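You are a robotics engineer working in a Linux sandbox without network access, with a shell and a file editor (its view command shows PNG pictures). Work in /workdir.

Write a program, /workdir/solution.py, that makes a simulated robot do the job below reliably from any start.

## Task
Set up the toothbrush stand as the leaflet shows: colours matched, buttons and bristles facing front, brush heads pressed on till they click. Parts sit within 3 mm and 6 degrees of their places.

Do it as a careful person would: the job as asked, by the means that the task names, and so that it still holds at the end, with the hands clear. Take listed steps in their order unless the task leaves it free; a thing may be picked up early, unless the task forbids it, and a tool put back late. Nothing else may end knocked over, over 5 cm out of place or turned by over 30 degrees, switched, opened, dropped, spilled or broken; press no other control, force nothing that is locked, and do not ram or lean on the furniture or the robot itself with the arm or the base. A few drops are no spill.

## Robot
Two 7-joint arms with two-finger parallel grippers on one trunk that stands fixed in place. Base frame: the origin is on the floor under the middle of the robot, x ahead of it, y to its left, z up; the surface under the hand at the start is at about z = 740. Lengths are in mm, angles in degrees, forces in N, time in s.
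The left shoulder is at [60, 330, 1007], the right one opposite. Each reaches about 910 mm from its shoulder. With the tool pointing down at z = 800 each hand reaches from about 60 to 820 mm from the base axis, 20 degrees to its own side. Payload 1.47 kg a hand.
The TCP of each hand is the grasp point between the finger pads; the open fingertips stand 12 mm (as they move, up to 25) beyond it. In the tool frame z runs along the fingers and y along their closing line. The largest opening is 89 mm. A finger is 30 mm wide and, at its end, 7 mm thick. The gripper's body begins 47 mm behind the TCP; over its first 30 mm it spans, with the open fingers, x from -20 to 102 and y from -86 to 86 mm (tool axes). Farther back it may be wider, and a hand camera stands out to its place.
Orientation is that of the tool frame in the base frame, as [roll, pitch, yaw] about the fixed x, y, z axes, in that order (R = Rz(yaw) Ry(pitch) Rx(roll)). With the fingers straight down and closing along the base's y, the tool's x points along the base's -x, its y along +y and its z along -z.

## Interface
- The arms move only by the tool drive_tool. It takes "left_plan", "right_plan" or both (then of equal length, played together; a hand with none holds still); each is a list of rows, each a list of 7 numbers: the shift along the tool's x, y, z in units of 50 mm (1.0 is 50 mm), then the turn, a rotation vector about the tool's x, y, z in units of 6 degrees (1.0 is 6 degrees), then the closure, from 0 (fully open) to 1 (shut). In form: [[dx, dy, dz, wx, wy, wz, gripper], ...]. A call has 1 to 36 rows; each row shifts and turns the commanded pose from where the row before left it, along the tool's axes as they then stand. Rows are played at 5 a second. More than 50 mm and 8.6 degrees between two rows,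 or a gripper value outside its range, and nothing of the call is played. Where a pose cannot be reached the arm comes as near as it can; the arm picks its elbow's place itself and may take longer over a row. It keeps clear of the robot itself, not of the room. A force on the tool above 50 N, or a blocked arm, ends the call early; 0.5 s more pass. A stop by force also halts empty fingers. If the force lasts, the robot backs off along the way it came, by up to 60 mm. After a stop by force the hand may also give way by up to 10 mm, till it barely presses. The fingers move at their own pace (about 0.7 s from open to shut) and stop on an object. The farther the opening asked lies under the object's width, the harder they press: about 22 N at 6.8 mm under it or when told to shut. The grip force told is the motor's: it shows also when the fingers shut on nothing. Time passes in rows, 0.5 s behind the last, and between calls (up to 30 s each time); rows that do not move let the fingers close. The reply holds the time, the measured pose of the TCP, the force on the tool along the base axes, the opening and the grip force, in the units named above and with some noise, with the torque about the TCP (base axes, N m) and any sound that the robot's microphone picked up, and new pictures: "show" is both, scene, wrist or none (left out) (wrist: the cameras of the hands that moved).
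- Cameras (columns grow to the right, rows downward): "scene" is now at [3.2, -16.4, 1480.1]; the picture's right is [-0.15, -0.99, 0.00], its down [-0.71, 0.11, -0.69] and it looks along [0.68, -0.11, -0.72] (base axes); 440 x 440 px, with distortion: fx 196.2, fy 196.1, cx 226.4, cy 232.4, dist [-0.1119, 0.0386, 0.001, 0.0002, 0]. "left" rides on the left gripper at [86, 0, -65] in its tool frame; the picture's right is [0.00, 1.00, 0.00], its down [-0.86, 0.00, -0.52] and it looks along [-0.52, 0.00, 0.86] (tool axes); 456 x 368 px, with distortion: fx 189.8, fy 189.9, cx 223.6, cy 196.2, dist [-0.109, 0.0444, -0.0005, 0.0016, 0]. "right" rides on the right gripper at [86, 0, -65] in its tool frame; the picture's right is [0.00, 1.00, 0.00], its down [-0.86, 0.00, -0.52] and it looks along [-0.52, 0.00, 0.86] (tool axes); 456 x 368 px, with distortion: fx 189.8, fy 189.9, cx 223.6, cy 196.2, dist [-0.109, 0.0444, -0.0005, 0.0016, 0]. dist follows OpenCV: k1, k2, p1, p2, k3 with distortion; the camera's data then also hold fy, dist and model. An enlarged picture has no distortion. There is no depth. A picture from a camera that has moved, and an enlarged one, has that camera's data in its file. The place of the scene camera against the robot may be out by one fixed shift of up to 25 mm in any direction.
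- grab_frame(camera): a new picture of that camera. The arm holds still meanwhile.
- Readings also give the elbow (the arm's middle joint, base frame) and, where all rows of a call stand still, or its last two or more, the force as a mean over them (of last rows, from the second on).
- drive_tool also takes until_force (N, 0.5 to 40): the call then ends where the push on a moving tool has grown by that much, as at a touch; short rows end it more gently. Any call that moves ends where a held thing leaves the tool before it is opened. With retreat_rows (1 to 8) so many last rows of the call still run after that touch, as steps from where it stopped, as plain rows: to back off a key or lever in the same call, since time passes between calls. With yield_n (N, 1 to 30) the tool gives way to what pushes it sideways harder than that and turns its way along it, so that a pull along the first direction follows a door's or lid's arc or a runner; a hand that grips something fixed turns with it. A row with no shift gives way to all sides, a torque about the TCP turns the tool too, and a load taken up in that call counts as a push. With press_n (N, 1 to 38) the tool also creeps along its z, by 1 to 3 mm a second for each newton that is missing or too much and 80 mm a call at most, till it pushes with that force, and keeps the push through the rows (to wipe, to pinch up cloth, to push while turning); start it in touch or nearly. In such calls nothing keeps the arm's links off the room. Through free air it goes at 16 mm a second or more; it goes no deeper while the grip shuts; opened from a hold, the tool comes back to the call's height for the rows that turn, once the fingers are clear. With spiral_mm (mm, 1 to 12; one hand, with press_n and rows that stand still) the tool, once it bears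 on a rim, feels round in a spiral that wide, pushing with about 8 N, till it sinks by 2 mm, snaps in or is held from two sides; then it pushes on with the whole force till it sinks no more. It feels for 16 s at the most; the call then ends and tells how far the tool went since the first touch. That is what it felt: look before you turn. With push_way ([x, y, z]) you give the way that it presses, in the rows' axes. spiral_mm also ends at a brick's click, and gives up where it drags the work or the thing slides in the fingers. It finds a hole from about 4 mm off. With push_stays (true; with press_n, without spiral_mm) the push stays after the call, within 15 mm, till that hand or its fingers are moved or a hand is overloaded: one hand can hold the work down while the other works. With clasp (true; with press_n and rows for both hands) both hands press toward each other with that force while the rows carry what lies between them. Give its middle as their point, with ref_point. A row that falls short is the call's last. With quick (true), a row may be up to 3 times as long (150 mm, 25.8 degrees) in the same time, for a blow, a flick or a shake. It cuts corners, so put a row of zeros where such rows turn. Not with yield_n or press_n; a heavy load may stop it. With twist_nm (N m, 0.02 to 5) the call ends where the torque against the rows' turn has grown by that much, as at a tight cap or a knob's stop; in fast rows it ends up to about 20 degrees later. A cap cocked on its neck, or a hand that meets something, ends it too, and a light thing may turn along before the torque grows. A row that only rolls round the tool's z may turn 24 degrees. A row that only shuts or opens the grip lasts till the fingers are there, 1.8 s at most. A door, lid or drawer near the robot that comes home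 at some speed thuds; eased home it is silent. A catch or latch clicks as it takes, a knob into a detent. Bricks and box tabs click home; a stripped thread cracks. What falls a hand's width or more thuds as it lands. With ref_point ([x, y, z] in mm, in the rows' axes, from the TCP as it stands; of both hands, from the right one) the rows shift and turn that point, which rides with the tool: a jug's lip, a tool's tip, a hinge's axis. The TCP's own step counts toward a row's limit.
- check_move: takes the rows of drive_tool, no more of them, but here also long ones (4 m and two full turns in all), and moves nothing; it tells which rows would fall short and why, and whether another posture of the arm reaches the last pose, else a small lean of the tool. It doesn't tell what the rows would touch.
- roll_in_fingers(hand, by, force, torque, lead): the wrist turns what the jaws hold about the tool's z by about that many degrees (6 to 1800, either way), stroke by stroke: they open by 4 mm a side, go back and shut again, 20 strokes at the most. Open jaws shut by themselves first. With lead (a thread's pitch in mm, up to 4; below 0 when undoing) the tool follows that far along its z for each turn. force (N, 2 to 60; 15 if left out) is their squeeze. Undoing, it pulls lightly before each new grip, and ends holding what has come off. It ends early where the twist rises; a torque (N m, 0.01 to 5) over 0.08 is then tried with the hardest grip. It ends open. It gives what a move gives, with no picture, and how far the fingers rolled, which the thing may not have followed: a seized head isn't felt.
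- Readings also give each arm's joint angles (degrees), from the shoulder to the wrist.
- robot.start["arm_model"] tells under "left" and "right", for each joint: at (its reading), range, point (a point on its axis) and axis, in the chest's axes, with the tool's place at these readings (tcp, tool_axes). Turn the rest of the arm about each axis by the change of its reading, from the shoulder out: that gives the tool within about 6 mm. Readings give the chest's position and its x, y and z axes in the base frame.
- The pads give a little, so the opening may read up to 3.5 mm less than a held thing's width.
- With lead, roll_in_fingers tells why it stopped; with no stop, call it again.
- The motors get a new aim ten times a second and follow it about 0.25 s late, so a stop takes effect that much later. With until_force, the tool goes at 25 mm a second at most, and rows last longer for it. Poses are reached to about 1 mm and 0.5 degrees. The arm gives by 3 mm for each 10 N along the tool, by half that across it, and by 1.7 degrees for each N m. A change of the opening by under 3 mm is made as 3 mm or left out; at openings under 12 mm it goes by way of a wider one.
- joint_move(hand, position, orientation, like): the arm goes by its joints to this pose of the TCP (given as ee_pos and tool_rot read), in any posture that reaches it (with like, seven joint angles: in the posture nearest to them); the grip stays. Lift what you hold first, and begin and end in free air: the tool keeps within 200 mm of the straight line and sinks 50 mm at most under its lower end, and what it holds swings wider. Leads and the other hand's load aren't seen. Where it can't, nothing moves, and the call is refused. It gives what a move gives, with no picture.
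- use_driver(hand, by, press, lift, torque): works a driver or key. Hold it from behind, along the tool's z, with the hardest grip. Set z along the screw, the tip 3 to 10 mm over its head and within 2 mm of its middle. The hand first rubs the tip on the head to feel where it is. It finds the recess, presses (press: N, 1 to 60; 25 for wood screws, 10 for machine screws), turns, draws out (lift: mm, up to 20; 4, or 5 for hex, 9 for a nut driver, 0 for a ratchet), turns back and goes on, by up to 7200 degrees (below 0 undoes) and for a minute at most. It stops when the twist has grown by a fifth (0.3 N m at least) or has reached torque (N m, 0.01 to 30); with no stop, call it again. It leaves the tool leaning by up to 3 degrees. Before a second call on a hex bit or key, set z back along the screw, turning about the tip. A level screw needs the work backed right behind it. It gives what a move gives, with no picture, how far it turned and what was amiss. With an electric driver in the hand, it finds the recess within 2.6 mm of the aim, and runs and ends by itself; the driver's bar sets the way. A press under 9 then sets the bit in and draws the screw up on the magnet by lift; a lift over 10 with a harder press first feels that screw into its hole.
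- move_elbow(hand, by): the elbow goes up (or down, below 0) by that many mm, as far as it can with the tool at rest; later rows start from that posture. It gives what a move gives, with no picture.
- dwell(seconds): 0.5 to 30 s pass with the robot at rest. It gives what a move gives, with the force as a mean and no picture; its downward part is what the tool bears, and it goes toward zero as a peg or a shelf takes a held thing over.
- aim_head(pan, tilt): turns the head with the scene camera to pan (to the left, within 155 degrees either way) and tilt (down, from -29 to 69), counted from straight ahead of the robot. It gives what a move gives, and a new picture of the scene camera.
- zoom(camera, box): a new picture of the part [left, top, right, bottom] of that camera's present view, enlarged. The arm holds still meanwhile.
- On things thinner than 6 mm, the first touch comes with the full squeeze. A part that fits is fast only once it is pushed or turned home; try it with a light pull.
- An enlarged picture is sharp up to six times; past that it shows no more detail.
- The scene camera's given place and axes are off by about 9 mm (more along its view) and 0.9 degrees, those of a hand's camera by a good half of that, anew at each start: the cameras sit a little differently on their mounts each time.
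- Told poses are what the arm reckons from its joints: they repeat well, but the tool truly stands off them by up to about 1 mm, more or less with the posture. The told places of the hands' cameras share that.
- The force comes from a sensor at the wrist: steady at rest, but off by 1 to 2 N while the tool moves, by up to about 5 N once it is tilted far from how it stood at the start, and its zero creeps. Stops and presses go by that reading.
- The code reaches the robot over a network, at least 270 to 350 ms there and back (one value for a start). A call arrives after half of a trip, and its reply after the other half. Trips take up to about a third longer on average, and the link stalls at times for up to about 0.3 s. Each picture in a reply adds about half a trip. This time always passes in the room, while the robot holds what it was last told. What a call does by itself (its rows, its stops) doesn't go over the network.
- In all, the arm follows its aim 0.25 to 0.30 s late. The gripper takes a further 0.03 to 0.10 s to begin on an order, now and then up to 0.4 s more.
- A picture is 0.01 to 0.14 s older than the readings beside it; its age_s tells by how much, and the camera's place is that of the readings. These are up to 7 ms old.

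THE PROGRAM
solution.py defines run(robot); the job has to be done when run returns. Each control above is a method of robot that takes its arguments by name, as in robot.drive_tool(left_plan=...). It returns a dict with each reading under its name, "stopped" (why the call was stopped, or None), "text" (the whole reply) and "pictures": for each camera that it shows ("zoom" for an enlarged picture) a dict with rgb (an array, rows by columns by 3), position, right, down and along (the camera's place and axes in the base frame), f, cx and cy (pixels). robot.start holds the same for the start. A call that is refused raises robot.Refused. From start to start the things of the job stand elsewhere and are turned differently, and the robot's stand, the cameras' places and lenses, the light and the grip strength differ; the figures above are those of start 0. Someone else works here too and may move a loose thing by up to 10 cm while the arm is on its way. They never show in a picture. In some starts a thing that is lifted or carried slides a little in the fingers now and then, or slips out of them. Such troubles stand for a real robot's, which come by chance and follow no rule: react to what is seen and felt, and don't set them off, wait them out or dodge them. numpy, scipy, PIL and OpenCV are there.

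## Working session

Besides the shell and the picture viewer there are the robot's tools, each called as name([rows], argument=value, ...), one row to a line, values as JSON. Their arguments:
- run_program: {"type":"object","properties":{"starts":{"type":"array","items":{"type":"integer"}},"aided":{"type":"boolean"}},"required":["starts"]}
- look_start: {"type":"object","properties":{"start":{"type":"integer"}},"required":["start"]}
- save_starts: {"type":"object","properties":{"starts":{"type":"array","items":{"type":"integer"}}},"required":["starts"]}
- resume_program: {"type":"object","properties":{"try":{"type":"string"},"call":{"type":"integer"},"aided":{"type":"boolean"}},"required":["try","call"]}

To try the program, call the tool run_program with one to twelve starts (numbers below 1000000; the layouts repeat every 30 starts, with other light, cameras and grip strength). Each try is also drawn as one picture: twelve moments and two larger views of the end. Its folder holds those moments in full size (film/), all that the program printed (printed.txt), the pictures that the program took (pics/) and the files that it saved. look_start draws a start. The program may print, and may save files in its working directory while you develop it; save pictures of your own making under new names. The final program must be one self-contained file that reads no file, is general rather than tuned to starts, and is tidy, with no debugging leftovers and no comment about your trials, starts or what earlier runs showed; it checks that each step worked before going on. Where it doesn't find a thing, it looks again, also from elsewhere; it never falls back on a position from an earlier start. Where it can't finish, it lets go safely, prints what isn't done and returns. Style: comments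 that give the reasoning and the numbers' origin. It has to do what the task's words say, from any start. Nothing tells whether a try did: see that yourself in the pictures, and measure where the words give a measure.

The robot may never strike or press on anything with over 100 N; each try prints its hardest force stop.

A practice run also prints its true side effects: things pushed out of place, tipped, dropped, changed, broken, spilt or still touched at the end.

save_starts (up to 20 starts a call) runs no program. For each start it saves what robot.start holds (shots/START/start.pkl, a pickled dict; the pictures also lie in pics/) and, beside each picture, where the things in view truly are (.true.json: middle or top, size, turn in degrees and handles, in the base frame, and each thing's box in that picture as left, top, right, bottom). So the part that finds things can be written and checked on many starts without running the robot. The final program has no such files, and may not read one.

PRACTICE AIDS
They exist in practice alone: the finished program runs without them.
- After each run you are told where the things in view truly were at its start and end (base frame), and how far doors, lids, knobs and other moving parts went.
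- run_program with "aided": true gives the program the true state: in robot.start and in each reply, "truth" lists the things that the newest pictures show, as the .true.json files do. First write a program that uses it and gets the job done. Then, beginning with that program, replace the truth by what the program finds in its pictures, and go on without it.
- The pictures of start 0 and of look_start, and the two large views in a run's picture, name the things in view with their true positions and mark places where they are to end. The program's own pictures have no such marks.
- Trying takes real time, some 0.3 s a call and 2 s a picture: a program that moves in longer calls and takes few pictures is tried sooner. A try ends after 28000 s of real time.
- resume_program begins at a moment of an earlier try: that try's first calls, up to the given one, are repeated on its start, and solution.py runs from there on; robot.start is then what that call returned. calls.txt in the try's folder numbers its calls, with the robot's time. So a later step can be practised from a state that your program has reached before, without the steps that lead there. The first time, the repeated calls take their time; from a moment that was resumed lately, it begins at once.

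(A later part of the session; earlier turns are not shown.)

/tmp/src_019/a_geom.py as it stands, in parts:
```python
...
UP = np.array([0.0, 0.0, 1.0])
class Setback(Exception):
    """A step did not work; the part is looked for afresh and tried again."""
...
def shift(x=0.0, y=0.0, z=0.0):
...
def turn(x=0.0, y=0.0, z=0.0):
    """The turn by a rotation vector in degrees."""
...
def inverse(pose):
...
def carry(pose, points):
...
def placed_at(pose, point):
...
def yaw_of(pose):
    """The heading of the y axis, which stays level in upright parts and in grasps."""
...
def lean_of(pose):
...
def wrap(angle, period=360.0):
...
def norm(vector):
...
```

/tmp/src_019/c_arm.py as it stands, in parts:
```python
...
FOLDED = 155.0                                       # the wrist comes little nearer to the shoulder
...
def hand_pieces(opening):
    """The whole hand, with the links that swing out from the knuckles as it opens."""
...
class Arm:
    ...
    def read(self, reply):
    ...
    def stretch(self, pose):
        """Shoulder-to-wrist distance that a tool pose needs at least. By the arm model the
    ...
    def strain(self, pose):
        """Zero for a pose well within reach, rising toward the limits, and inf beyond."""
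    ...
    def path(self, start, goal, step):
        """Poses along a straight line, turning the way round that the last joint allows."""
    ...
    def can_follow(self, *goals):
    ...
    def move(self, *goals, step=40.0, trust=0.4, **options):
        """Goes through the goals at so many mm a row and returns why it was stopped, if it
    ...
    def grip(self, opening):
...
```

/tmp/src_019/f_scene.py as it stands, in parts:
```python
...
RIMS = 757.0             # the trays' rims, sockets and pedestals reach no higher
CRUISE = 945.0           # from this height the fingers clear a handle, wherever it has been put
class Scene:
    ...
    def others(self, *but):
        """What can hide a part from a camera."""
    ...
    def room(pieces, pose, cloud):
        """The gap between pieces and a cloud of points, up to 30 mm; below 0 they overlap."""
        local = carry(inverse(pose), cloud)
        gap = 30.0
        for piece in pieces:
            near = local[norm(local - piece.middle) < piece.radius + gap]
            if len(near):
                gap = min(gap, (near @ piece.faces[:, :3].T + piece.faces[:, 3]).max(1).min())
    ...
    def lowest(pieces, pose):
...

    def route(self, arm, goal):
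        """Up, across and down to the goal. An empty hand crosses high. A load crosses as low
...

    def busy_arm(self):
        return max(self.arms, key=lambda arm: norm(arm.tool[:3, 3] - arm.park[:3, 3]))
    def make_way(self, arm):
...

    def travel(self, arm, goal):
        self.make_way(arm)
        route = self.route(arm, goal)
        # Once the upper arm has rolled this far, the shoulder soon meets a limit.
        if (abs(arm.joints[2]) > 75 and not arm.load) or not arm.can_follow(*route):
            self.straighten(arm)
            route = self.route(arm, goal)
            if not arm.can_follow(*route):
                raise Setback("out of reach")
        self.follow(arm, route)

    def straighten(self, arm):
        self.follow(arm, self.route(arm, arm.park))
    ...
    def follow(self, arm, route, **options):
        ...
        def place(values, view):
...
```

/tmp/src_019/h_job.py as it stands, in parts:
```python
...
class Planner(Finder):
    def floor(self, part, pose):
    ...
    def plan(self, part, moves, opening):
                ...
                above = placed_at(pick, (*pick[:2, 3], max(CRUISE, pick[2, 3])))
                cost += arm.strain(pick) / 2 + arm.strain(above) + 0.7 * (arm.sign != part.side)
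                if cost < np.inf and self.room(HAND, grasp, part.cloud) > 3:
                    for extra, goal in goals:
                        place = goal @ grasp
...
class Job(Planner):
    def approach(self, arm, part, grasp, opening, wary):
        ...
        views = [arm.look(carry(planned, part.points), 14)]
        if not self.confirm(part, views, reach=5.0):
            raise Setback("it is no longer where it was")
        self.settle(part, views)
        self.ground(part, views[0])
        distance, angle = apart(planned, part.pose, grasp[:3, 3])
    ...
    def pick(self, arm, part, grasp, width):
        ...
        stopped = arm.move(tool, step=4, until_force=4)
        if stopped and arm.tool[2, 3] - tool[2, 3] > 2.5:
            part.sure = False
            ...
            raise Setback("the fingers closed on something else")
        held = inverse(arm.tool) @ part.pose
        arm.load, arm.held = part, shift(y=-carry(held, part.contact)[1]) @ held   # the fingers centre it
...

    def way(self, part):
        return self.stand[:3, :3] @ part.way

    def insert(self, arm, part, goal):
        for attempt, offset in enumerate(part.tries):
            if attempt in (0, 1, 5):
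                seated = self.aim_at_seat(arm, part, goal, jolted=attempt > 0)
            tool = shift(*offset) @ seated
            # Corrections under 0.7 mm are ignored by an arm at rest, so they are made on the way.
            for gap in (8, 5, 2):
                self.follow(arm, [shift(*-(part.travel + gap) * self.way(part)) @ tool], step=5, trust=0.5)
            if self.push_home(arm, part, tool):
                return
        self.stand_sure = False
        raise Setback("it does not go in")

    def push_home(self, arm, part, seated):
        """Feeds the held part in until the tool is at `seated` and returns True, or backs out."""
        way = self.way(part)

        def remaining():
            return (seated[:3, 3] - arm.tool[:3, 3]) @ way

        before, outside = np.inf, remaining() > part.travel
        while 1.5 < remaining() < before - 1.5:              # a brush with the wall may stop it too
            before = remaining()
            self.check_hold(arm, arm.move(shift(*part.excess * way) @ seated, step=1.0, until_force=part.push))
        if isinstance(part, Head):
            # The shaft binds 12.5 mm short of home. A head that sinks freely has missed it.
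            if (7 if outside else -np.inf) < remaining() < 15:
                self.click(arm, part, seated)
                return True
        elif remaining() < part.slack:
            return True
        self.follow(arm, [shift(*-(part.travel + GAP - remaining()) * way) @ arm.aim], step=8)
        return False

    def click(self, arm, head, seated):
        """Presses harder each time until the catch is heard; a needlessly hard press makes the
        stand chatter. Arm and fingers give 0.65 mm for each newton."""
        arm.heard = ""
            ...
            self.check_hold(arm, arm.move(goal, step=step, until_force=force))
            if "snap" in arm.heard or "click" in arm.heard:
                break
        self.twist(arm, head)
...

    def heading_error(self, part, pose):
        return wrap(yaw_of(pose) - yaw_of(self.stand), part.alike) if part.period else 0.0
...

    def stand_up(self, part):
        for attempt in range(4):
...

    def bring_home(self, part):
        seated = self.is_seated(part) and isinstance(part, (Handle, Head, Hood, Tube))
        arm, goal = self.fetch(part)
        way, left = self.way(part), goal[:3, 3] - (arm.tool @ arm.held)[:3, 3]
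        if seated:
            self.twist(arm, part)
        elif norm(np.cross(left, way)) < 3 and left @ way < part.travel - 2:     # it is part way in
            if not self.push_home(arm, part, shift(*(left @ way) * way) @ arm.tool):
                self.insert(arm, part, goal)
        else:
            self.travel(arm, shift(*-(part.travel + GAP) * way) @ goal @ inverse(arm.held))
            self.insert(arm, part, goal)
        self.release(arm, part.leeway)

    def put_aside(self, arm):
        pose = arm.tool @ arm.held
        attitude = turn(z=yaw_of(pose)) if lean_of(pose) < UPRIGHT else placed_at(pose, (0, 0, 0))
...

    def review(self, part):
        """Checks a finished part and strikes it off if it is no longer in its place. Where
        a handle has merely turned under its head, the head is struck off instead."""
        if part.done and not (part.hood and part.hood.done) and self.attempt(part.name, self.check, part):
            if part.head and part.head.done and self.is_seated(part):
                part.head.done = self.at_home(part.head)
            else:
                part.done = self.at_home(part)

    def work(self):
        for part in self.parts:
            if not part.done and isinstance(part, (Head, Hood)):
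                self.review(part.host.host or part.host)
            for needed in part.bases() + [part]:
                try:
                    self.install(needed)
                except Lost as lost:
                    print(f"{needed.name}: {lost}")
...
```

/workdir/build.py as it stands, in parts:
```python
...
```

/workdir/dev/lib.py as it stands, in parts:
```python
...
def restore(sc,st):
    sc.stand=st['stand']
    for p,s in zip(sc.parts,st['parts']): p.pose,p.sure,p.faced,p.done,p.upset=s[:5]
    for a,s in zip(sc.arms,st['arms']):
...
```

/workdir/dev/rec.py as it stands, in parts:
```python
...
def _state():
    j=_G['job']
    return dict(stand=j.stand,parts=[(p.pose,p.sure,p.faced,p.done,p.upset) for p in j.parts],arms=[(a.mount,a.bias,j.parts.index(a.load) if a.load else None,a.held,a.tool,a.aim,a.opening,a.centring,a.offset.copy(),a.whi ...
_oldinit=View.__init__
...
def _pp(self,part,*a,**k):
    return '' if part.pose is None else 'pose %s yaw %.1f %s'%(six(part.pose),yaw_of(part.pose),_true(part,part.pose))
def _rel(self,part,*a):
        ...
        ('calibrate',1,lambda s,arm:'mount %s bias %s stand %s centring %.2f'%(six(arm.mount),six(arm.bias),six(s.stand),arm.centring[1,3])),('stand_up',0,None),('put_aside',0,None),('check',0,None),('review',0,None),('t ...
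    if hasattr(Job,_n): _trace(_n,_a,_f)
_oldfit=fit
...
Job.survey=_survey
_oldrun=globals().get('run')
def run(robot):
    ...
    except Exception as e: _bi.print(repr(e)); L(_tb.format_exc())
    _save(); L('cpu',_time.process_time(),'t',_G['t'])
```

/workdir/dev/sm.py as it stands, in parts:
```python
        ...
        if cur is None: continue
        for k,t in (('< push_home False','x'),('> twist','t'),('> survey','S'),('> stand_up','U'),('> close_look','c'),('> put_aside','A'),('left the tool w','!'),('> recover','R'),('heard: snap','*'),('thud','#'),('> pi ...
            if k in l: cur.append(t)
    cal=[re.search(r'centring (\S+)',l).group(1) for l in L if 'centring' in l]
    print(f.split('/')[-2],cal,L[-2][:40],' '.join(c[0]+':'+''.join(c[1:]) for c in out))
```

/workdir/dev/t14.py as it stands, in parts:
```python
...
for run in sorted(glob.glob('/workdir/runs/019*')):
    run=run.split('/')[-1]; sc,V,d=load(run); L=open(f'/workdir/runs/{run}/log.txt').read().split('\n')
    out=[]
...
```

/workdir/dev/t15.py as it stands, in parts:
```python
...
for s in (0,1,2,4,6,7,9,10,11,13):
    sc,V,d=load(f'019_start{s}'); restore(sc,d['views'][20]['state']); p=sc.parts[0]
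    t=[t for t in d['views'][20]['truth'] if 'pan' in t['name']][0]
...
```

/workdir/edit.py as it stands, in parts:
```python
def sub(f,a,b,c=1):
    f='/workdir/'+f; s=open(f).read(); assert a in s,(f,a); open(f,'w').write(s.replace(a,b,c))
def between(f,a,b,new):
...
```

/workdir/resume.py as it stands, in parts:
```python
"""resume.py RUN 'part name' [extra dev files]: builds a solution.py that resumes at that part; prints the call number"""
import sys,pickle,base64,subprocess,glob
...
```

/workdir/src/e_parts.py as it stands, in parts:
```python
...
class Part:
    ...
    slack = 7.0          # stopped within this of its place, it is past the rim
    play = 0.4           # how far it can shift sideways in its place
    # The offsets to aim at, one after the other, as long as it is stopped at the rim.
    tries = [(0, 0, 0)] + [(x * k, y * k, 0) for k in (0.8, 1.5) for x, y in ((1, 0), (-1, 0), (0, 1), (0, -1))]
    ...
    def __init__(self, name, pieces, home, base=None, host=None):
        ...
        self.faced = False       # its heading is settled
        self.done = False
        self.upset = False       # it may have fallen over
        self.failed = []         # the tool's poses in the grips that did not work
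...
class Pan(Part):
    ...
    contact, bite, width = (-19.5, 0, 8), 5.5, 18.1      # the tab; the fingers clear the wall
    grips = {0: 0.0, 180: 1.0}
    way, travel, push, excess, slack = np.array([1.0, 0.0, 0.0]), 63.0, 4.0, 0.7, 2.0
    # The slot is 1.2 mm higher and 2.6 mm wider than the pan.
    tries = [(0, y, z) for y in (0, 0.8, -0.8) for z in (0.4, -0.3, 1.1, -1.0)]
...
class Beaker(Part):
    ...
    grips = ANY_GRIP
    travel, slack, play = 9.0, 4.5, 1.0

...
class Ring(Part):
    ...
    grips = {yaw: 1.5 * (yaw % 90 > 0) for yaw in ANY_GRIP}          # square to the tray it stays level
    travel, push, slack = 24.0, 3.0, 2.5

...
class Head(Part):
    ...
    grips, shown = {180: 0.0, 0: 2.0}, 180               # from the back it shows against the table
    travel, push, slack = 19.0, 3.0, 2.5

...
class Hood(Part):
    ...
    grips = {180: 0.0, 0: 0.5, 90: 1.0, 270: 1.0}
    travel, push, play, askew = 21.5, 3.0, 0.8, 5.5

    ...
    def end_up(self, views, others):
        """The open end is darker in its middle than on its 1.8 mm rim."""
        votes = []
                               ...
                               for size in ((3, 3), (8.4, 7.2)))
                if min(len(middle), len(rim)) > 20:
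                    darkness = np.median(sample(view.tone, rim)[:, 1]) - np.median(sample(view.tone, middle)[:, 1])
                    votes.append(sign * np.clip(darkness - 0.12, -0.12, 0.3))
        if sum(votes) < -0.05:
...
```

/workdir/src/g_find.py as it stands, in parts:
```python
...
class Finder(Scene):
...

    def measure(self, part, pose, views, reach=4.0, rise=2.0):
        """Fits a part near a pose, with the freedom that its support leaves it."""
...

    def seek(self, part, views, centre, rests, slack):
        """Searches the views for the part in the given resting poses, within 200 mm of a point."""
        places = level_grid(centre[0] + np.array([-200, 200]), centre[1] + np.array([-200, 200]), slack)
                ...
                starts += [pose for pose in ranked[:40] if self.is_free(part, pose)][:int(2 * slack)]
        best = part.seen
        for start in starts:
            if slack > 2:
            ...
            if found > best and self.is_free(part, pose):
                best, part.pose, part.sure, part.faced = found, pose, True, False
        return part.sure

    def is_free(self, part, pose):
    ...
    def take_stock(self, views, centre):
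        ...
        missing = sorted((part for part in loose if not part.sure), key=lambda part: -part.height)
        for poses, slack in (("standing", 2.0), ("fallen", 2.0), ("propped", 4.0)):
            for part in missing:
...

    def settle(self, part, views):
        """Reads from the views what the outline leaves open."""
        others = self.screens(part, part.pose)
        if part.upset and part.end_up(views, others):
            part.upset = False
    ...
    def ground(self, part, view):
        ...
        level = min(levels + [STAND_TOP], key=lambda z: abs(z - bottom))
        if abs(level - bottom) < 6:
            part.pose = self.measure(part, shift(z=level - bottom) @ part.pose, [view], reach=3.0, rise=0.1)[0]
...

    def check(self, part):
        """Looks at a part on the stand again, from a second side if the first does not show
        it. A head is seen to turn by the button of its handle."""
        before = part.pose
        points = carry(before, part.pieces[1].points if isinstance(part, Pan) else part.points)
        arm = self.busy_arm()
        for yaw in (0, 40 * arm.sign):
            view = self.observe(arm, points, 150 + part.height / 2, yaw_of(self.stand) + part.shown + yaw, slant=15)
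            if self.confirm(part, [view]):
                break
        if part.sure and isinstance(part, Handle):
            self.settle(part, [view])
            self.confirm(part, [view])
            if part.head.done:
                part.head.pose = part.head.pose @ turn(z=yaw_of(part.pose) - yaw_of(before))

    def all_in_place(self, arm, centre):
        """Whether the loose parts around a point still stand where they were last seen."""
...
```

```bash
cd /workdir && cat > /tmp/e.py <<'E'
import sys; sys.path.insert(0,'/workdir')
from edit import sub,between
sub('src/e_parts.py','''np.array([1.0, 0.0, 0.0]), 63.0, 4.0, 0.7, 2.0''','''np.array([1.0, 0.0, 0.0]), 64.0, 4.0, 1.0, 2.0''')
sub('src/e_parts.py','''    play = 0.4           # how far it can shift sideways in its place
''','''    proud = 7.0          # seen to stand off by less than this, it is surely home
    play = 0.4           # how far it can shift sideways in its place
''')
sub('src/e_parts.py','''    grips = {0: 0.0, 180: 1.0}
''','''    grips = {0: 0.0, 180: 1.0}
    proud = 2.2
''')
sub('src/e_parts.py','''    travel, slack, play = 9.0, 4.5, 1.0''','''    travel, slack, proud, play = 9.0, 4.5, 5.0, 1.0''')
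sub('src/e_parts.py','''    travel, push, slack = 24.0, 3.0, 2.5''','''    travel, push, slack, proud = 24.0, 3.0, 2.5, 3.5''')
sub('src/e_parts.py','''    travel, push, slack = 19.0, 3.0, 2.5''','''    travel, push, slack, proud = 19.0, 3.0, 2.5, 3.5''')
sub('src/e_parts.py','''    travel, push, play, askew = 21.5, 3.0, 0.8, 5.5''','''    travel, push, proud, play, askew = 21.5, 3.0, 4.0, 0.8, 5.5''')
sub('src/e_parts.py','''        self.done = False
''','''        self.latched = False     # its catch has been heard
        self.done = False
''')
# ---- scene
between('src/f_scene.py','    def route(self','    def busy_arm','''    def route(self, arm, goal, low=False):
        """Up, across and down to the goal. A low route crosses as low as is clear and rises
        only before the stand, so that a part that slips falls little."""
        start = arm.aim
        cloud = self.cloud(arm.load)
        hand = hand_pieces(round(arm.opening))

        def clear(pose):
            solids = [(hand, pose)] + ([(arm.load.pieces, pose @ arm.held)] if arm.load else [])
            return arm.stretch(pose) > FOLDED and all(
                self.lowest(*solid) > RIMS + 3 and self.room(*solid, cloud) > 9 for solid in solids)

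        def crossing(z, ahead, detour):
            first, last = (placed_at(pose, (*pose[:2, 3], max(z, pose[2, 3]))) for pose in (start, goal))
            x, y, _ = goal[:3, 3] - ahead * self.stand[:3, 0]
            between = [placed_at(first, (x, first[1, 3], z))] * detour
            between += [placed_at(last, (x, y, height)) for height in (z, last[2, 3]) if low]
            return [first, *between, last]

        if low or norm(start[:2, 3] - goal[:2, 3]) < 25:
            bottom = min(start[2, 3], goal[2, 3])
        else:
            bottom = max(start[2, 3], goal[2, 3]) if arm.load else CRUISE
        ways = list(itertools.product((0, 45, 80, 125), (False, True))) if low else [(0, False)]
        for z in np.arange(bottom, 1200, 12.0):
            for way in ways:
                corners = crossing(z, *way)
                poses = (pose for a, b in zip(corners[::-1], corners[-2::-1]) for pose in [a] + arm.path(a, b, 15.0))
                if all(map(clear, poses)):
                    return corners + [goal]
        raise Setback("no clear way")

''')
between('src/f_scene.py','    def travel(self','    def straighten','''    def travel(self, arm, goal):
        self.make_way(arm)
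        for attempt in range(3):
            # Once the upper arm has rolled by 75 degrees, the shoulder soon meets a limit.
            if attempt == 2 or (abs(arm.joints[2]) > 75 and not arm.load):
                self.straighten(arm)
            route = self.route(arm, goal, low=bool(arm.load) and attempt == 0)
            if arm.can_follow(*route):
                return self.follow(arm, route, step=22 if arm.load else 40)
        raise Setback("out of reach")

''')
# ---- finding
between('src/g_find.py','    def measure(self','    def seek(self','''    def way(self, part):
        return self.stand[:3, :3] @ part.way

    def short_of_seat(self, part, pose):
        """How far the part has yet to go in, or inf if it is not in line with its seat."""
        off = self.seat(part)[:3, 3] - pose[:3, 3]
        along = off @ self.way(part)
        return along if norm(np.cross(off, self.way(part))) < 3.5 and along > -8 and lean_of(pose) < 8 else np.inf

    def has_entered(self, part, pose):
        return self.short_of_seat(part, pose) < part.travel - 2

    def is_seated(self, part):
        return part.latched or (part.sure and self.short_of_seat(part, part.pose) < part.proud)

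    def heading_error(self, part, pose):
        return wrap(yaw_of(pose) - yaw_of(self.stand), part.alike) if part.period else 0.0

    def at_home(self, part):
        return self.is_seated(part) and abs(self.heading_error(part, part.pose)) < part.askew

    def measure(self, part, pose, views, reach=4.0, rise=2.0, tipped=False):
        """Fits a part near a pose, with the freedom that its support leaves it."""
        spin = 0.01 if not part.period else 4.0 if part.done else 10.0
        pieces, about, seat = part.pieces, pose, self.seat(part)
        if lean_of(pose) > UPRIGHT:
            spreads, about = (4, 4, rise, 6, 6, spin), placed_at(pose, carry(pose, part.middle))
        elif not self.has_entered(part, pose):                       # on a level surface
            spreads = (4, 4, rise, *[6 if tipped or lean_of(pose) > 1 else 0.05] * 2, spin)
        elif isinstance(part, Pan):                                  # in its slot only the tab shows
            pose = about = shift(*-self.short_of_seat(part, pose) * self.way(part)) @ seat
            pieces, spreads = pieces[1:], (4, 0.5, 0.3, 0.05, 0.05, 0.3)
        else:                                                        # a seat keeps it upright
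            z = pose[2, 3] if pose[2, 3] > seat[2, 3] + part.proud else seat[2, 3]
            pose = about = shift(*seat[:2, 3], z) @ turn(z=yaw_of(pose))
            spreads = (part.play, part.play, 3, 0.2, 0.2, spin)
        return fit(pieces, pose, views, spreads, reach, self.screens(part, pose), about)

    def confirm(self, part, views, reach=4.0):
        pose, found = self.measure(part, part.pose, views, reach)
        if 0.4 < found < 0.8:                                        # one end may rest on a rim
            tipped, better = self.measure(part, pose, views, tipped=True)
            if better > found + 0.15 and lean_of(tipped) > 1.5:
                pose, found = tipped, better
        # In its seat a part is expected, and it borders on things of its own colour.
        seen = found > (0.42 if self.has_entered(part, pose) else part.seen)
        if seen:
            part.pose, part.found = pose, found
        part.sure = seen or part.latched
        return part.sure

''')
sub('src/g_find.py','''    def seek(self, part, views, centre, rests, slack):
        """Searches the views for the part in the given resting poses, within 200 mm of a point."""''','''    def seek(self, part, views, centre, rests, slack, best):
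        """Searches the views for the part in the given resting poses, within 200 mm of a point,
        and takes the pose that fits best if it fits better than `best`."""''')
sub('src/g_find.py','''        best = part.seen
        for start in starts:''','''        for start in starts:''')
sub('src/g_find.py','''                best, part.pose, part.sure, part.faced = found, pose, True, False
        return part.sure
''','''                best = part.found = found
                part.pose, part.sure, part.faced = pose, True, False
''')
between('src/g_find.py','''        for poses, slack in (("standing"''','    def settle','''        # The freer the pose, the more easily it fits by chance, so the better it has to fit.
        for rests, slack, lead in (("standing", 2.0, 0.0), ("fallen", 2.0, 0.08), ("propped", 4.0, 0.15)):
            for part in missing:
                if part.found < 0.85 if part.sure else part.upset or not lead:
                    best = part.found + lead if part.sure else part.seen
                    self.seek(part, views, centre, getattr(part, rests)(), slack, best)
        for part in missing:
            if part.sure and self.confirm(part, views):
                self.settle(part, views)

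''')
sub('src/g_find.py','''        if part.upset and part.end_up(views, others):''','''        if part.end_up(views, others):''')
sub('src/g_find.py','''        if abs(level - bottom) < 6:''','''        if abs(level - bottom) < 6 and not self.has_entered(part, part.pose):''')
between('src/g_find.py','    def check(self','    def all_in_place','''    def check(self, part):
        """Looks at a part on the stand again, and from a second side if it seems out of place."""
        before, views = part.pose, []
        points = carry(before, part.pieces[1].points if isinstance(part, Pan) else part.points)
        arm = self.busy_arm()
        for yaw in (0, 40 * arm.sign):
            heading = yaw_of(self.stand) + part.shown + yaw
            views.append(self.observe(arm, points, 150 + part.height / 2, heading, slant=15))
            part.pose = before
            if self.confirm(part, views) and isinstance(part, Handle):
                self.settle(part, views)
                self.confirm(part, views)
            if self.at_home(part):
                break

''')
# ---- job
sub('src/h_job.py','''                cost += arm.strain(pick) / 2 + arm.strain(above) + 0.7 * (arm.sign != part.side)
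''','''                cost += arm.strain(pick) / 2 + arm.strain(above) + 0.7 * (arm.sign != part.side)
                cost += 3 * sum(max(apart(pick, failed)) < 20 for failed in part.failed)
''')
sub('src/h_job.py','''        if not self.confirm(part, views, reach=5.0):
            raise''','''        if not self.confirm(part, views, reach=5.0):
            part.upset = True
            part.failed.append(tool)
            raise''')
between('src/h_job.py','''        if stopped and arm.tool[2, 3] - tool[2, 3] > 2.5:''','''        held = inverse(arm.tool) @ part.pose''','''        blocked = stopped and arm.tool[2, 3] - tool[2, 3] > max(2.5, part.bite / 2)
        if not blocked:
            arm.grip(0)
        if blocked or abs(arm.opening - width) > 3.5 + width / 20:
            part.sure, part.upset = part.latched, not part.latched
            part.failed.append(tool)
            raise Setback("the fingers met something" if blocked else "the fingers closed on something else")
''')
between('src/h_job.py','    def way(self','    def insert','')
between('src/h_job.py','''        before, outside = np.inf''','''        if isinstance(part, Head):
            # The shaft''','''        def feed():
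            before = np.inf
            while 1.2 < remaining() < before - 1.5:          # a brush with the wall may stop it too
                before = remaining()
                self.check_hold(arm, arm.move(shift(*part.excess * way) @ seated, step=1.0, until_force=part.push))

        outside = remaining() > part.travel
        feed()
        for _ in range(2):
            # Held askew, the pan binds in its slot. Let go, it settles on the slot's floor.
            if isinstance(part, Pan) and 1.5 < remaining() < part.travel - 35:
                arm.grip(arm.opening + 8)
                arm.grip(0)
                seated = shift(*remaining() * way) @ arm.aim
                feed()
''')
sub('src/h_job.py','''            if "snap" in arm.heard or "click" in arm.heard:
                break''','''            head.latched = head.latched or "snap" in arm.heard or "click" in arm.heard
            if head.latched:
                break''')
between('src/h_job.py','    def heading_error(self','    def stand_up','')
between('src/h_job.py','    def bring_home','    def put_aside','''    def bring_home(self, part):
        seated = self.is_seated(part)
        arm, goal = self.fetch(part)
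        way, left = self.way(part), self.short_of_seat(part, arm.tool @ arm.held)
        if seated:
            self.twist(arm, part)
            part.askew += 0.5                    # lest an error of measuring keep it going
        elif left < part.travel - 2:
            if not self.push_home(arm, part, shift(*left * way) @ arm.tool):
                self.insert(arm, part, goal)
        else:
            self.travel(arm, shift(*-(part.travel + GAP) * way) @ goal @ inverse(arm.held))
            self.insert(arm, part, goal)
        self.release(arm, part.leeway)

''')
between('src/h_job.py','    def review(self','    def work','''    def review(self, part):
        """Checks a finished part and strikes it off if it is out of place. A part that bears
        another is hidden and cannot have left its seat. But a handle may have turned; with its
        head on, it is turned back by the head."""
        covered = any(other.base is part and self.is_seated(other) for other in self.parts)
        if not part.done or (covered and not isinstance(part, Handle)):
            return
        before = part.pose
        if not self.attempt(part.name, self.check, part) or (covered and not self.is_seated(part)):
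            part.pose, part.sure = before, True
        elif part.head and part.head.done:
            part.head.pose = part.head.pose @ turn(z=yaw_of(part.pose) - yaw_of(before))
            part.head.done = self.at_home(part.head)
        else:
            part.done = self.at_home(part)

''')
E
python3 /tmp/e.py && sed -i 's/parts=\[(p.pose,p.sure,p.faced,p.done,p.upset)/parts=[(p.pose,p.sure,p.faced,p.done,p.upset,p.found,p.latched)/' dev/rec.py && cat dev/plansim.py
```

```text
from lib import *
KIND={'Pan':'drip pan','Tube':'paste tube','Timer':'sand timer','Beaker':'beaker','Handle':'toothbrush handle','Ring':'name ring','Head':'brush head','Hood':'bristle hood'}
def setup(n):
    job=Job(FakeRobot(n)); T=truth(n)
    hs=sorted([t for t in T if 'toothbrush handle' in t['name']],key=lambda t:t['centre'][1])
    job.stand=shift(round((hs[1]['centre'][0]-(0 if n<3 else 88.6-0)-(98 if n<3 else 0)-26.4)/50)*50+26.4,round((hs[1]['centre'][1]-255)/50)*50-35.6,781)
    used=set()
    for p in job.parts:
        ts=sorted([t for t in T if KIND[type(p).__name__] in t['name'] and id(t) not in used],key=lambda t:t['centre'][1])
        t=ts[0]; used.add(id(t))
        R=turn(z=t['yaw']+90); c=np.array(t['centre'])-carry(R,p.middle)
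        p.pose=placed_at(R,c); p.sure=p.faced=True
    for a in job.arms: a.can_follow=lambda *g:True; a.joints[2]=0; a.tool=a.aim=a.park.copy()
    job.make_way=lambda arm:None
    return job
if __name__=='__main__':
  for n in map(int,sys.argv[1].split(',')):
    job=setup(n); out=[]
    for p in job.parts:
        c=job.plan_home(p)
        if c is None: out.append(p.name+' NONE')
        else:
            arm,g,goal=c; pick=p.pose@g; place=goal@g
            tilt=180-lean_of(pick); tilt*=np.sign(pick[2,0])*-1 if tilt>1 else 1
            out.append('%s:%s y%d/%d t%d s%d/%d r%d/%d'%(p.name[0]+p.name.split()[-1][:4],arm.side[0],yaw_of(pick),yaw_of(place),round(tilt),arm.stretch(placed_at(pick,(*pick[:2,3],945))),arm.stretch(shift(z=35)@place),arm.roll(pick),arm.roll(place)))
            p.pose=goal
        p.done=True
    print(n,job.stand[:2,3],' | '.join(out))
```

```bash
cd /workdir && cat > /tmp/e.py <<'E'
import sys; sys.path.insert(0,'/workdir')
from edit import sub,between
sub('src/g_find.py','''        if part.end_up(views, others):''','''        if (part.upset or lean_of(part.pose) > UPRIGHT) and part.end_up(views, others):''')
sub('src/e_parts.py','''                if min(len(middle), len(rim)) > 20:''','''                if min(len(middle), len(rim)) > 20 and np.ptp(rim, axis=0).max() > 50:       # a close view''')
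sub('dev/lib.py','p.pose,p.sure,p.faced,p.done,p.upset=s[:5]','p.pose,p.sure,p.faced,p.done,p.upset,p.found,p.latched=(*s,1.0,False)[:7]')
sub('resume.py','p.pose,p.sure,p.faced,p.done,p.upset=s[:5]','p.pose,p.sure,p.faced,p.done,p.upset,p.found,p.latched=(*s,1.0,False)[:7]')
sub('dev/plansim.py','''            p.pose=goal
''','''            if len(sys.argv)>2:
                arm.aim=pick; arm.load=p; arm.held=inverse(g); arm.opening=p.width; p.sure=False; t0=time.time()
                r=job.route(arm,shift(*-(p.travel+GAP)*job.way(p))@place,low=True)
                out[-1]=out[-1].split()[0]+' %.1fs '%(time.time()-t0)+'>'.join('%d,%d,%d'%(*(q[:2,3]-job.stand[:2,3]),job.lowest(p.pieces,q@arm.held)-740) for q in r[:-1])+'\\n'
                arm.load=None; p.sure=True; arm.aim=arm.park
            p.pose=goal
''')
E
python3 /tmp/e.py; cd dev; python3 plansim.py 0,4 r; cat > t17.py <<'E'
"""hood darkness"""
from lib import *
import re
def dark(p,v,others):
    out=[]
    for z,sign in ((0,1),(p.height,-1)):
        m,r=(p.patch(v,oval(z-.1*sign,*s),-sign*UP,others) for s in ((3,3),(8.4,7.2)))
        if min(len(m),len(r))>20: out.append('%s%.2f'%('bt'[z>0],np.median(sample(v.tone,r)[:,1])-np.median(sample(v.tone,m)[:,1])))
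    return out
for s in (1,2,4,6,7,8,9,10,11,13):
    run=f'019_start{s}'; sc,V,d=load(run); L=open(f'/workdir/runs/{run}/log.txt').read().split('\n'); out=[]
    for i,l in enumerate(L):
        m=re.match(r'\s*> confirm (.* hood)',l)
        if m and re.match(r'\s*view',L[i-1]):
            n=int(L[i-1].split()[1]); restore(sc,d['views'][n]['state']); p=[p for p in sc.parts if p.name==m.group(1)][0]
            if sc.confirm(p,[V[n]]): out+=dark(p,V[n],sc.others(p))
    print(s,' '.join(out))
sc,V,d=load('019_start10'); restore(sc,d['views'][113]['state']); p=sc.parts[-1]; p.sure=False; p.upset=True
sc.take_stock(V[111:114],p.pose[:3,3]); print(six(p.pose),carry(p.pose,p.middle),p.found,p.upset)
for n in (110,115): print(sc.confirm(p,[V[n]]),p.found,dark(p,V[n],sc.others(p)))
E
python3 t17.py
```

```text
0 [576.4 -35.6] dpan:r 0.1s -131,-289,28>-125,0,28>-125,0,28>-125,0,28
 | ptube:r 1.4s 57,-254,51>-16,81,51>-16,81,53>64,81,53
 | stime:r 1.1s -2,-222,40>-61,-222,40>-61,23,40>-61,23,53>63,23,53
 | bbeak:r 0.9s 58,-359,52>-16,-53,52>-16,-53,62>64,-53,62
 | ghand:l 2.2s 95,216,52>-129,-72,52>-129,-72,53>-4,-72,53
 | phand:l 4.0s 98,297,88>0,297,88>0,0,88>0,0,88>0,0,88
 | bhand:l 3.9s 96,377,88>0,72,88>0,72,88>0,72,88
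 | gring:l 0.7s -104,213,23>-127,213,23>-127,-70,23>-127,-70,189>-2,-70,189
 | pring:l 2.4s -102,293,83>-125,293,83>-125,0,83>-125,0,189>0,0,189
 | bring:l 0.7s -103,373,23>-125,373,23>-125,72,23>-125,72,189>0,72,189
 | ghead:l 2.4s 22,216,40>-85,216,40>-85,-72,40>-85,-72,189>-5,-72,189
 | phead:l 2.3s 23,296,40>-128,296,40>-128,0,40>-128,0,189>-3,0,189
 | bhead:l 2.3s 24,376,40>-127,376,40>-127,72,40>-127,72,189>-2,72,189
 | ghood:l 1.2s -16,191,27>-89,191,27>-89,-72,27>-89,-72,241>-9,-72,241
 | phood:l 1.1s -69,301,27>-87,0,27>-87,0,241>-7,0,241
 | bhood:l 1.9s -41,374,51>-129,374,51>-129,72,51>-129,72,241>-4,72,241

4 [426.4 -35.6] dpan:r 0.1s -131,-289,28>-125,0,28>-125,0,28>-125,0,28
 | ptube:r 1.1s 58,-209,39>-61,-209,39>-61,86,39>-61,86,53>64,86,53
 | stime:r 1.0s -1,-261,40>-61,-261,40>-61,26,40>-61,26,53>64,26,53
 | bbeak:r 0.9s 58,-359,52>-16,-53,52>-16,-53,62>64,-53,62
 | ghand:l 7.1s 89,210,124>0,210,124>0,-72,124>0,-72,124>0,-72,124
 | phand:l 1.9s 89,290,52>-44,0,52>-44,0,53>0,0,53
 | bhand:l 4.0s 88,370,88>0,72,88>0,72,88>0,72,88
 | gring:l 0.6s -111,210,23>-125,-72,23>-125,-72,189>0,-72,189
 | pring:l 2.3s -111,290,83>-125,0,83>-125,0,189>0,0,189
 | bring:l 0.5s -111,370,23>-80,72,23>-80,72,189>0,72,189
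 | ghead:l 1.6s 16,210,28>-127,210,28>-127,-72,28>-127,-72,189>-2,-72,189
 | phead:l 1.6s 16,290,28>-127,290,28>-127,0,28>-127,0,189>-2,0,189
 | bhead:l 2.3s 16,370,40>-127,370,40>-127,72,40>-127,72,189>-2,72,189
 | ghood:l 4.6s -30,179,147>-84,179,147>-84,-71,147>-84,-71,241>-4,-71,241
 | phood:l 1.8s 49,317,51>-129,317,51>-129,0,51>-129,0,241>-4,0,241
 | bhood:l 1.8s -49,370,51>-129,370,51>-129,72,51>-129,72,241>-4,72,241
Traceback (most recent call last):
  File "/workdir/dev/t17.py", line 16, in <module>
    if sc.confirm(p,[V[n]]): out+=dark(p,V[n],sc.others(p))
                                  ~~~~^^^^^^^^^^^^^^^^^^^^^
  File "/workdir/dev/t17.py", line 8, in dark
    if min(len(m),len(r))>20: out.append('%s%.2f'%('bt'[z>0],np.median(sample(v.tone,r)[:,1])-np.median(sample(v.tone,m)[:,1])))
                                                   ~~~~^^^^^
TypeError: string indices must be integers, not 'numpy.bool'
```

```bash
cd /workdir && cat > /tmp/e.py <<'E'
import sys; sys.path.insert(0,'/workdir')
from edit import sub,between
between('src/f_scene.py','        def crossing(z','''        if low or norm(''','''        def crossing(z, ahead, lane):
            first, last = (placed_at(pose, (*pose[:2, 3], max(z, pose[2, 3]))) for pose in (start, goal))
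            x, y, _ = goal[:3, 3] - ahead * self.stand[:3, 0]
            between = [placed_at(first, (along, lane, z)) for along in (first[0, 3], x) if lane]
            between += [placed_at(last, (x, y, height)) for height in (z, last[2, 3]) if low]
            return [first, *between, last]

''')
sub('src/f_scene.py','''        ways = list(itertools.product((0, 45, 80, 125), (False, True))) if low else [(0, False)]
''','''        # Lanes to the front: where the part is now, and between the stand and the tray.
        middle, side = self.stand[1, 3], np.sign(start[1, 3] - self.stand[1, 3])
        lanes = (None, start[1, 3], middle + 150 * side, middle + 190 * side)
        ways = list(itertools.product((0, 45, 80, 125), lanes)) if low else [(0, None)]
''')
sub('src/f_scene.py','''        local = carry(inverse(pose), cloud)
        gap = 30.0
''','''        local = carry(inverse(pose), cloud)
        corners = np.vstack([piece.points for piece in pieces])
        gap = 30.0
        local = local[((local > corners.min(0) - gap) & (local < corners.max(0) + gap)).all(1)]
''')
E
python3 /tmp/e.py; cd dev; python3 plansim.py 0,4 r; sed -i "s/'bt'\[z>0\]/'bt'[int(z>0)]/" t17.py; python3 t17.py
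```

```text
0 [576.4 -35.6] dpan:r 0.0s -131,-289,28>-125,0,28>-125,0,28>-125,0,28
 | ptube:r 0.7s 57,-254,39>57,-150,39>-61,-150,39>-61,81,39>-61,81,53>64,81,53
 | stime:r 0.6s -2,-222,40>-2,-222,40>-61,-222,40>-61,23,40>-61,23,53>63,23,53
 | bbeak:r 0.7s 58,-359,52>-16,-53,52>-16,-53,62>64,-53,62
 | ghand:l 0.4s 95,216,28>95,150,28>-84,150,28>-84,-72,28>-84,-72,53>-4,-72,53
 | phand:l 2.4s 98,297,88>98,297,88>0,297,88>0,0,88>0,0,88>0,0,88
 | bhand:l 2.3s 96,377,88>0,72,88>0,72,88>0,72,88
 | gring:l 0.5s -104,213,23>-104,213,23>-127,213,23>-127,-70,23>-127,-70,189>-2,-70,189
 | pring:l 1.7s -102,293,83>-102,293,83>-125,293,83>-125,0,83>-125,0,189>0,0,189
 | bring:l 0.4s -103,373,23>-103,373,23>-125,373,23>-125,72,23>-125,72,189>0,72,189
 | ghead:l 1.1s 22,216,40>22,216,40>-85,216,40>-85,-72,40>-85,-72,189>-5,-72,189
 | phead:l 1.2s 23,296,40>23,296,40>-128,296,40>-128,0,40>-128,0,189>-3,0,189
 | bhead:l 1.1s 24,376,40>24,376,40>-127,376,40>-127,72,40>-127,72,189>-2,72,189
 | ghood:l 0.7s -16,191,27>-16,191,27>-89,191,27>-89,-72,27>-89,-72,241>-9,-72,241
 | phood:l 0.7s -69,301,27>-87,0,27>-87,0,241>-7,0,241
 | bhood:l 1.3s -41,374,51>-41,374,51>-129,374,51>-129,72,51>-129,72,241>-4,72,241

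4 [426.4 -35.6] dpan:r 0.0s -131,-289,28>-125,0,28>-125,0,28>-125,0,28
 | ptube:r 0.5s 58,-209,39>58,-209,39>-61,-209,39>-61,86,39>-61,86,53>64,86,53
 | stime:r 0.6s -1,-261,40>-1,-261,40>-61,-261,40>-61,26,40>-61,26,53>64,26,53
 | bbeak:r 0.6s 58,-359,52>-16,-53,52>-16,-53,62>64,-53,62
 | ghand:l 3.8s 89,210,124>89,210,124>0,210,124>0,-72,124>0,-72,124>0,-72,124
 | phand:l 1.0s 89,290,52>-44,0,52>-44,0,53>0,0,53
 | bhand:l 2.0s 88,370,88>0,72,88>0,72,88>0,72,88
 | gring:l 0.4s -111,210,23>-125,-72,23>-125,-72,189>0,-72,189
 | pring:l 1.7s -111,290,83>-125,0,83>-125,0,189>0,0,189
 | bring:l 0.3s -111,370,23>-80,72,23>-80,72,189>0,72,189
 | ghead:l 0.7s 16,210,28>16,210,28>-127,210,28>-127,-72,28>-127,-72,189>-2,-72,189
 | phead:l 0.8s 16,290,28>16,290,28>-127,290,28>-127,0,28>-127,0,189>-2,0,189
 | bhead:l 1.1s 16,370,40>16,370,40>-127,370,40>-127,72,40>-127,72,189>-2,72,189
 | ghood:l 3.4s -30,179,147>-30,179,147>-84,179,147>-84,-71,147>-84,-71,241>-4,-71,241
 | phood:l 1.3s 49,317,51>49,317,51>-129,317,51>-129,0,51>-129,0,241>-4,0,241
 | bhood:l 1.3s -49,370,51>-49,370,51>-129,370,51>-129,72,51>-129,72,241>-4,72,241

1 t-0.06 t0.11 t0.15 t0.04 t0.12 t0.02 t-0.02 t-0.00 t-0.01
2 t-0.06 t0.14 t-0.06 t0.03 t-0.07 t0.02 t-0.01 t0.00 t-0.01 t-0.01 t-0.01 t-0.00
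4 t-0.06 t0.11 t-0.02 t-0.05 t0.02 t0.07 t0.03 t-0.01 t-0.00 t-0.01
6 t-0.04 t0.18 t0.01 t0.04 t0.02 t0.05 t-0.01 t0.01 t-0.00
7 t-0.04 t0.12 t0.24 t0.03 t0.04 t0.11 t-0.01 t-0.01 t-0.01
8 t-0.06 t0.10 t-0.03 t0.02 t-0.02 t0.00 t-0.01 t-0.02 t-0.01
9 t-0.04 t0.08 t-0.05 t0.02 t0.00 t-0.00 t-0.01 t-0.01 t-0.02
10 t-0.00 t0.01 t-0.01 t0.09 t-0.00
11 t-0.05 t0.11 t0.02 t0.10 t-0.05 t0.14 t-0.01 t-0.00 t-0.03 t-0.02 t-0.02
13 t0.02 t0.03 t-0.01 t0.02 t-0.04 t0.01 t-0.00 t-0.01 t-0.01 t-0.01 t0.00 t-0.00
[661.27 172.22 752.14  69.85 -63.48 -60.49] [649.03 170.27 752.44] 0.9431818181818182 True
True 0.9430492775398143 []
True 1.0 ['t0.63']
```

```bash
cd /workdir && cat > /tmp/e.py <<'E'
import sys; sys.path.insert(0,'/workdir')
from edit import sub,between
sub('src/e_parts.py','np.clip(darkness - 0.12, -0.12, 0.3)','np.clip(darkness - 0.35, -0.3, 0.3)')
sub('src/e_parts.py','''        """The open end is darker in its middle than on its 1.8 mm rim."""''','''        """The open end is darker in its middle than on its 1.8 mm rim, by about 0.6 in tone.
        Shadows and gleams on the closed end make up to 0.25."""''')
sub('dev/rec.py','''    _save(); L('cpu',''','''    try: _verdict(robot)
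    except Exception as e: L('verdict failed',repr(e))
    _save(); L('cpu',''')
sub('dev/rec.py','''_oldrun=globals()''','''def _verdict(robot):
    t=robot.grab_frame(camera='scene').get('truth')
    if not t: return
    T=[x for x in (t['things'] if isinstance(t,dict) else t) if 'centre' in x]; j=_G['job']
    W={'Pan':(-10,0,753),'Tube':(64,86,826),'Timer':(64,26,806),'Beaker':(64,-54,819),'Handle':(0,0,840),'Ring':(0,0,895.5),'Head':(-2,0,934),'Hood':(-4,0,960.5)}
    rows=[]
    for p in j.parts:
        k=type(p).__name__; w=np.array(W[k],float); w[1]+=HANDLE_HOLES.get(p.name.split()[0],0); w=carry(j.stand,w-(0,0,781))
        ts=[x for x in T if _NAMES[k.lower()] in x['name']]
        if not ts: rows.append((p,None,None)); continue
        x=min(ts,key=lambda x:norm(x['centre']-w)); rows.append((p,x['centre']-w,x))
    off=np.median([r[1] for r in rows if r[1] is not None and norm(r[1])<8] or [np.zeros(3)],0)*(1,1,0); bad=[]
    for p,e,x in rows:
        if e is None: bad.append(p.name+' unseen'); continue
        yaw=wrap(x['yaw']+90-yaw_of(j.stand),p.alike) if p.period else 0
        if norm(e-off)>2.4 or abs(yaw)>4.5 or x['tilt']>4.5: bad.append('%s %s yaw %.0f tilt %s'%(p.name,np.round(e-off),yaw,x['tilt']))
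    L('VERDICT','; '.join(bad) or 'OK')
_oldrun=globals()''')
sub('dev/sm.py',"""print(f.split('/')[-2],cal,L[-2][:40],' '.join(c[0]+':'+''.join(c[1:]) for c in out))""","""n=max([int(x) for x in re.findall(r'# (\\d+) t','\\n'.join(L))]+[0])
    print(f.split('/')[-2],n,' '.join(c[0]+':'+''.join(c[1:]) for c in out if c[1:] not in (['p'],['p','*','t'])),'||',' '.join(l[:300] for l in L if l.startswith(('VERDICT','Runtime','PRINT Not'))))""")
sub('dev/sm.py',"('> straighten','~')","('DEV DROP','D')")
sub('dev/sm.py',"('left the tool w','!')","('PRINT','')")
E
python3 /tmp/e.py
cat > dev/drop.py <<'E'
_G['calls']=1400; _G['max']=36
_oldtravel=Job.travel
def _travel(self,arm,goal):
    p=arm.load
    if p and not hasattr(p,'tested'):
        p.tested=True
        rng=np.random.default_rng([int(abs(self.robot.start['right_ee_pos'][0])*10),self.parts.index(p),_SEED])
        if rng.random()<_RATES[type(p).__name__] and _G.get('drops',0)<_MOST:
            _G['drops']=_G.get('drops',0)+1; _G['drop']=int(2+rng.random()**1.5*26)
    try: return _oldtravel(self,arm,goal)
    finally: _G['drop']=None
Job.travel=_travel
_olddrive=Arm.drive
def _drive(self,rows,**o):
    k=_G.get('drop')
    if k is not None and self.load and len(rows)>3:
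        k=min(k,len(rows)-3); _G['drop']=None; L('DEV DROP',self.load.name,'row',k,'of',len(rows))
        rows=[list(r) for r in rows[:k+3]]
        for r in rows[k:k+2]: r[6]=max(0,1-(self.opening+8)/FULL_OPENING)
        rows+=[[0.0]*6+[1.0]]*4
    return _olddrive(self,rows,**o)
Arm.drive=_drive
_SEED=1; _MOST=4
_RATES=dict(Pan=.3,Tube=.35,Timer=.3,Beaker=.3,Handle=.15,Ring=.2,Head=.25,Hood=.25)
E
python3 build.py dev/rec.py dev/drop.py && python3 -c "
import solution" && rm -f log.txt && cd dev && sed -i "s/_trace(_n,_a,_f)/_trace(_n,_a,_f)/" rec.py && grep -n "def _trace" -A12 rec.py | head -20
```

```text
57:def _trace(name,args=True,after=None):
58-    old=getattr(Job,name)
59-    def new(self,*a,**k):
60-        L('>',name,*([_fmt(x) for x in a] if args else [_fmt(x) for x in a if isinstance(x,(Part,Arm))])); _G['depth']+=1; t0=_time.process_time()
61-        try: out=old(self,*a,**k)
62-        except Exception as e:
63-            _G['depth']-=1; L('<',name,'RAISED',repr(e)); raise
64-        _G['depth']-=1; dt=_time.process_time()-t0
65-        extra=after(self,*a) if after else ''
66-        if out is not None or extra or dt>3: L('<',name,_fmt(out),extra,'cpu %.1f'%dt if dt>1 else '')
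67-        return out
68-    setattr(Job,name,new)
69-def _pp(self,part,*a,**k):
```

```bash
cd /workdir/dev && sed -i "s/'pose %s yaw %.1f %s'%(six(part.pose),yaw_of(part.pose),/'pose %s yaw %.1f f%.2f %s'%(six(part.pose),yaw_of(part.pose),part.found*part.sure,/" rec.py && cat > t18.py <<'E'
"""t18.py RUN [fresh]: replays all surveys, lists disagreements with the truth"""
from lib import *
import re,multiprocessing as mp
from plansim import KIND
def one(run):
    sc,V,d=load(run); L=open(f'/workdir/runs/{run}/log.txt').read().split('\n'); out=[]; k=0
    for i,l in enumerate(L):
        m=re.match(r'\s*> survey (\S+) (\S+)',l)
        if not m: continue
        ns=[int(x.split()[1]) for x in L[i:i+45] if re.match(r'\s*view',x)][:3]
        if len(ns)<3 or k>7: continue
        k+=1; restore(sc,d['views'][ns[2]]['state']); c=carry(sc.stand,(float(m.group(1)),float(m.group(2)),0))
        if len(sys.argv)>2:
            for p in sc.parts:
                if not p.done: p.sure=False; p.upset=True
        t0=time.time(); sc.take_stock([V[n] for n in ns],c); T=[t for t in d['views'][ns[2]]['truth'] if 'centre' in t]; bad=[]
        for p in sc.parts:
            if p.done: continue
            ts=[t for t in T if KIND[type(p).__name__] in t['name']]
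            if p.sure and ts and np.abs(p.pose[:2,3]-c[:2]).max()<200:
                q=carry(p.pose,p.middle); t=min(ts,key=lambda t:norm(t['centre']-q))
                if norm(t['centre']-q)>6 or abs(t['tilt']-lean_of(p.pose))>5: bad.append('%s off %.0f lean %.0f/%d f%.2f'%(p.name,norm(t['centre']-q),lean_of(p.pose),t['tilt'],p.found))
        for t in T:
            if any(v in t['name'] for v in KIND.values()) and np.abs(t['centre'][:2]-c[:2]).max()<150 and not any(p.sure and norm(carry(p.pose,p.middle)-t['centre'])<8 for p in sc.parts): bad.append('MISSED %s %s %d'%(t['name'],t['centre'],t['tilt']))
        out.append('v%d(%.0fs)%s'%(ns[0],time.time()-t0,bad or ''))
    return run+' '+' '.join(out)
if __name__=='__main__':
    cv2.setNumThreads(1)
    for r in mp.Pool(4).imap(one,[f.split('/')[-1] for f in sorted(glob.glob(f'/workdir/runs/{sys.argv[1]}*'))]): print(r,flush=True)
E
nproc; export OMP_NUM_THREADS=1 OPENBLAS_NUM_THREADS=1; timeout 550 python3 t18.py 019
```

```text
2
```

```bash
cd /workdir/dev && pkill -f t18.py; free -g | head -2; sed -i 's/for r in mp.Pool(4).imap(one,/for r in map(one,/' t18.py && export OMP_NUM_THREADS=1 OPENBLAS_NUM_THREADS=1; time timeout 300 python3 t18.py 019_start8
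```

```text
               total        used        free      shared  buff/cache   available
Mem:               3           0           3           0           0           3
019_start8 v7(141s)['green name ring off 3 lean 33/0 f0.87', 'pink name ring off 3 lean 26/0 f0.86', 'blue name ring off 3 lean 30/0 f0.91'] v16(4s) v22(3s) v64(0s)['pink name ring off 2 lean 15/0 f1.00']
real	2m29.650s
user	2m29.209s
sys	0m0.308s
```

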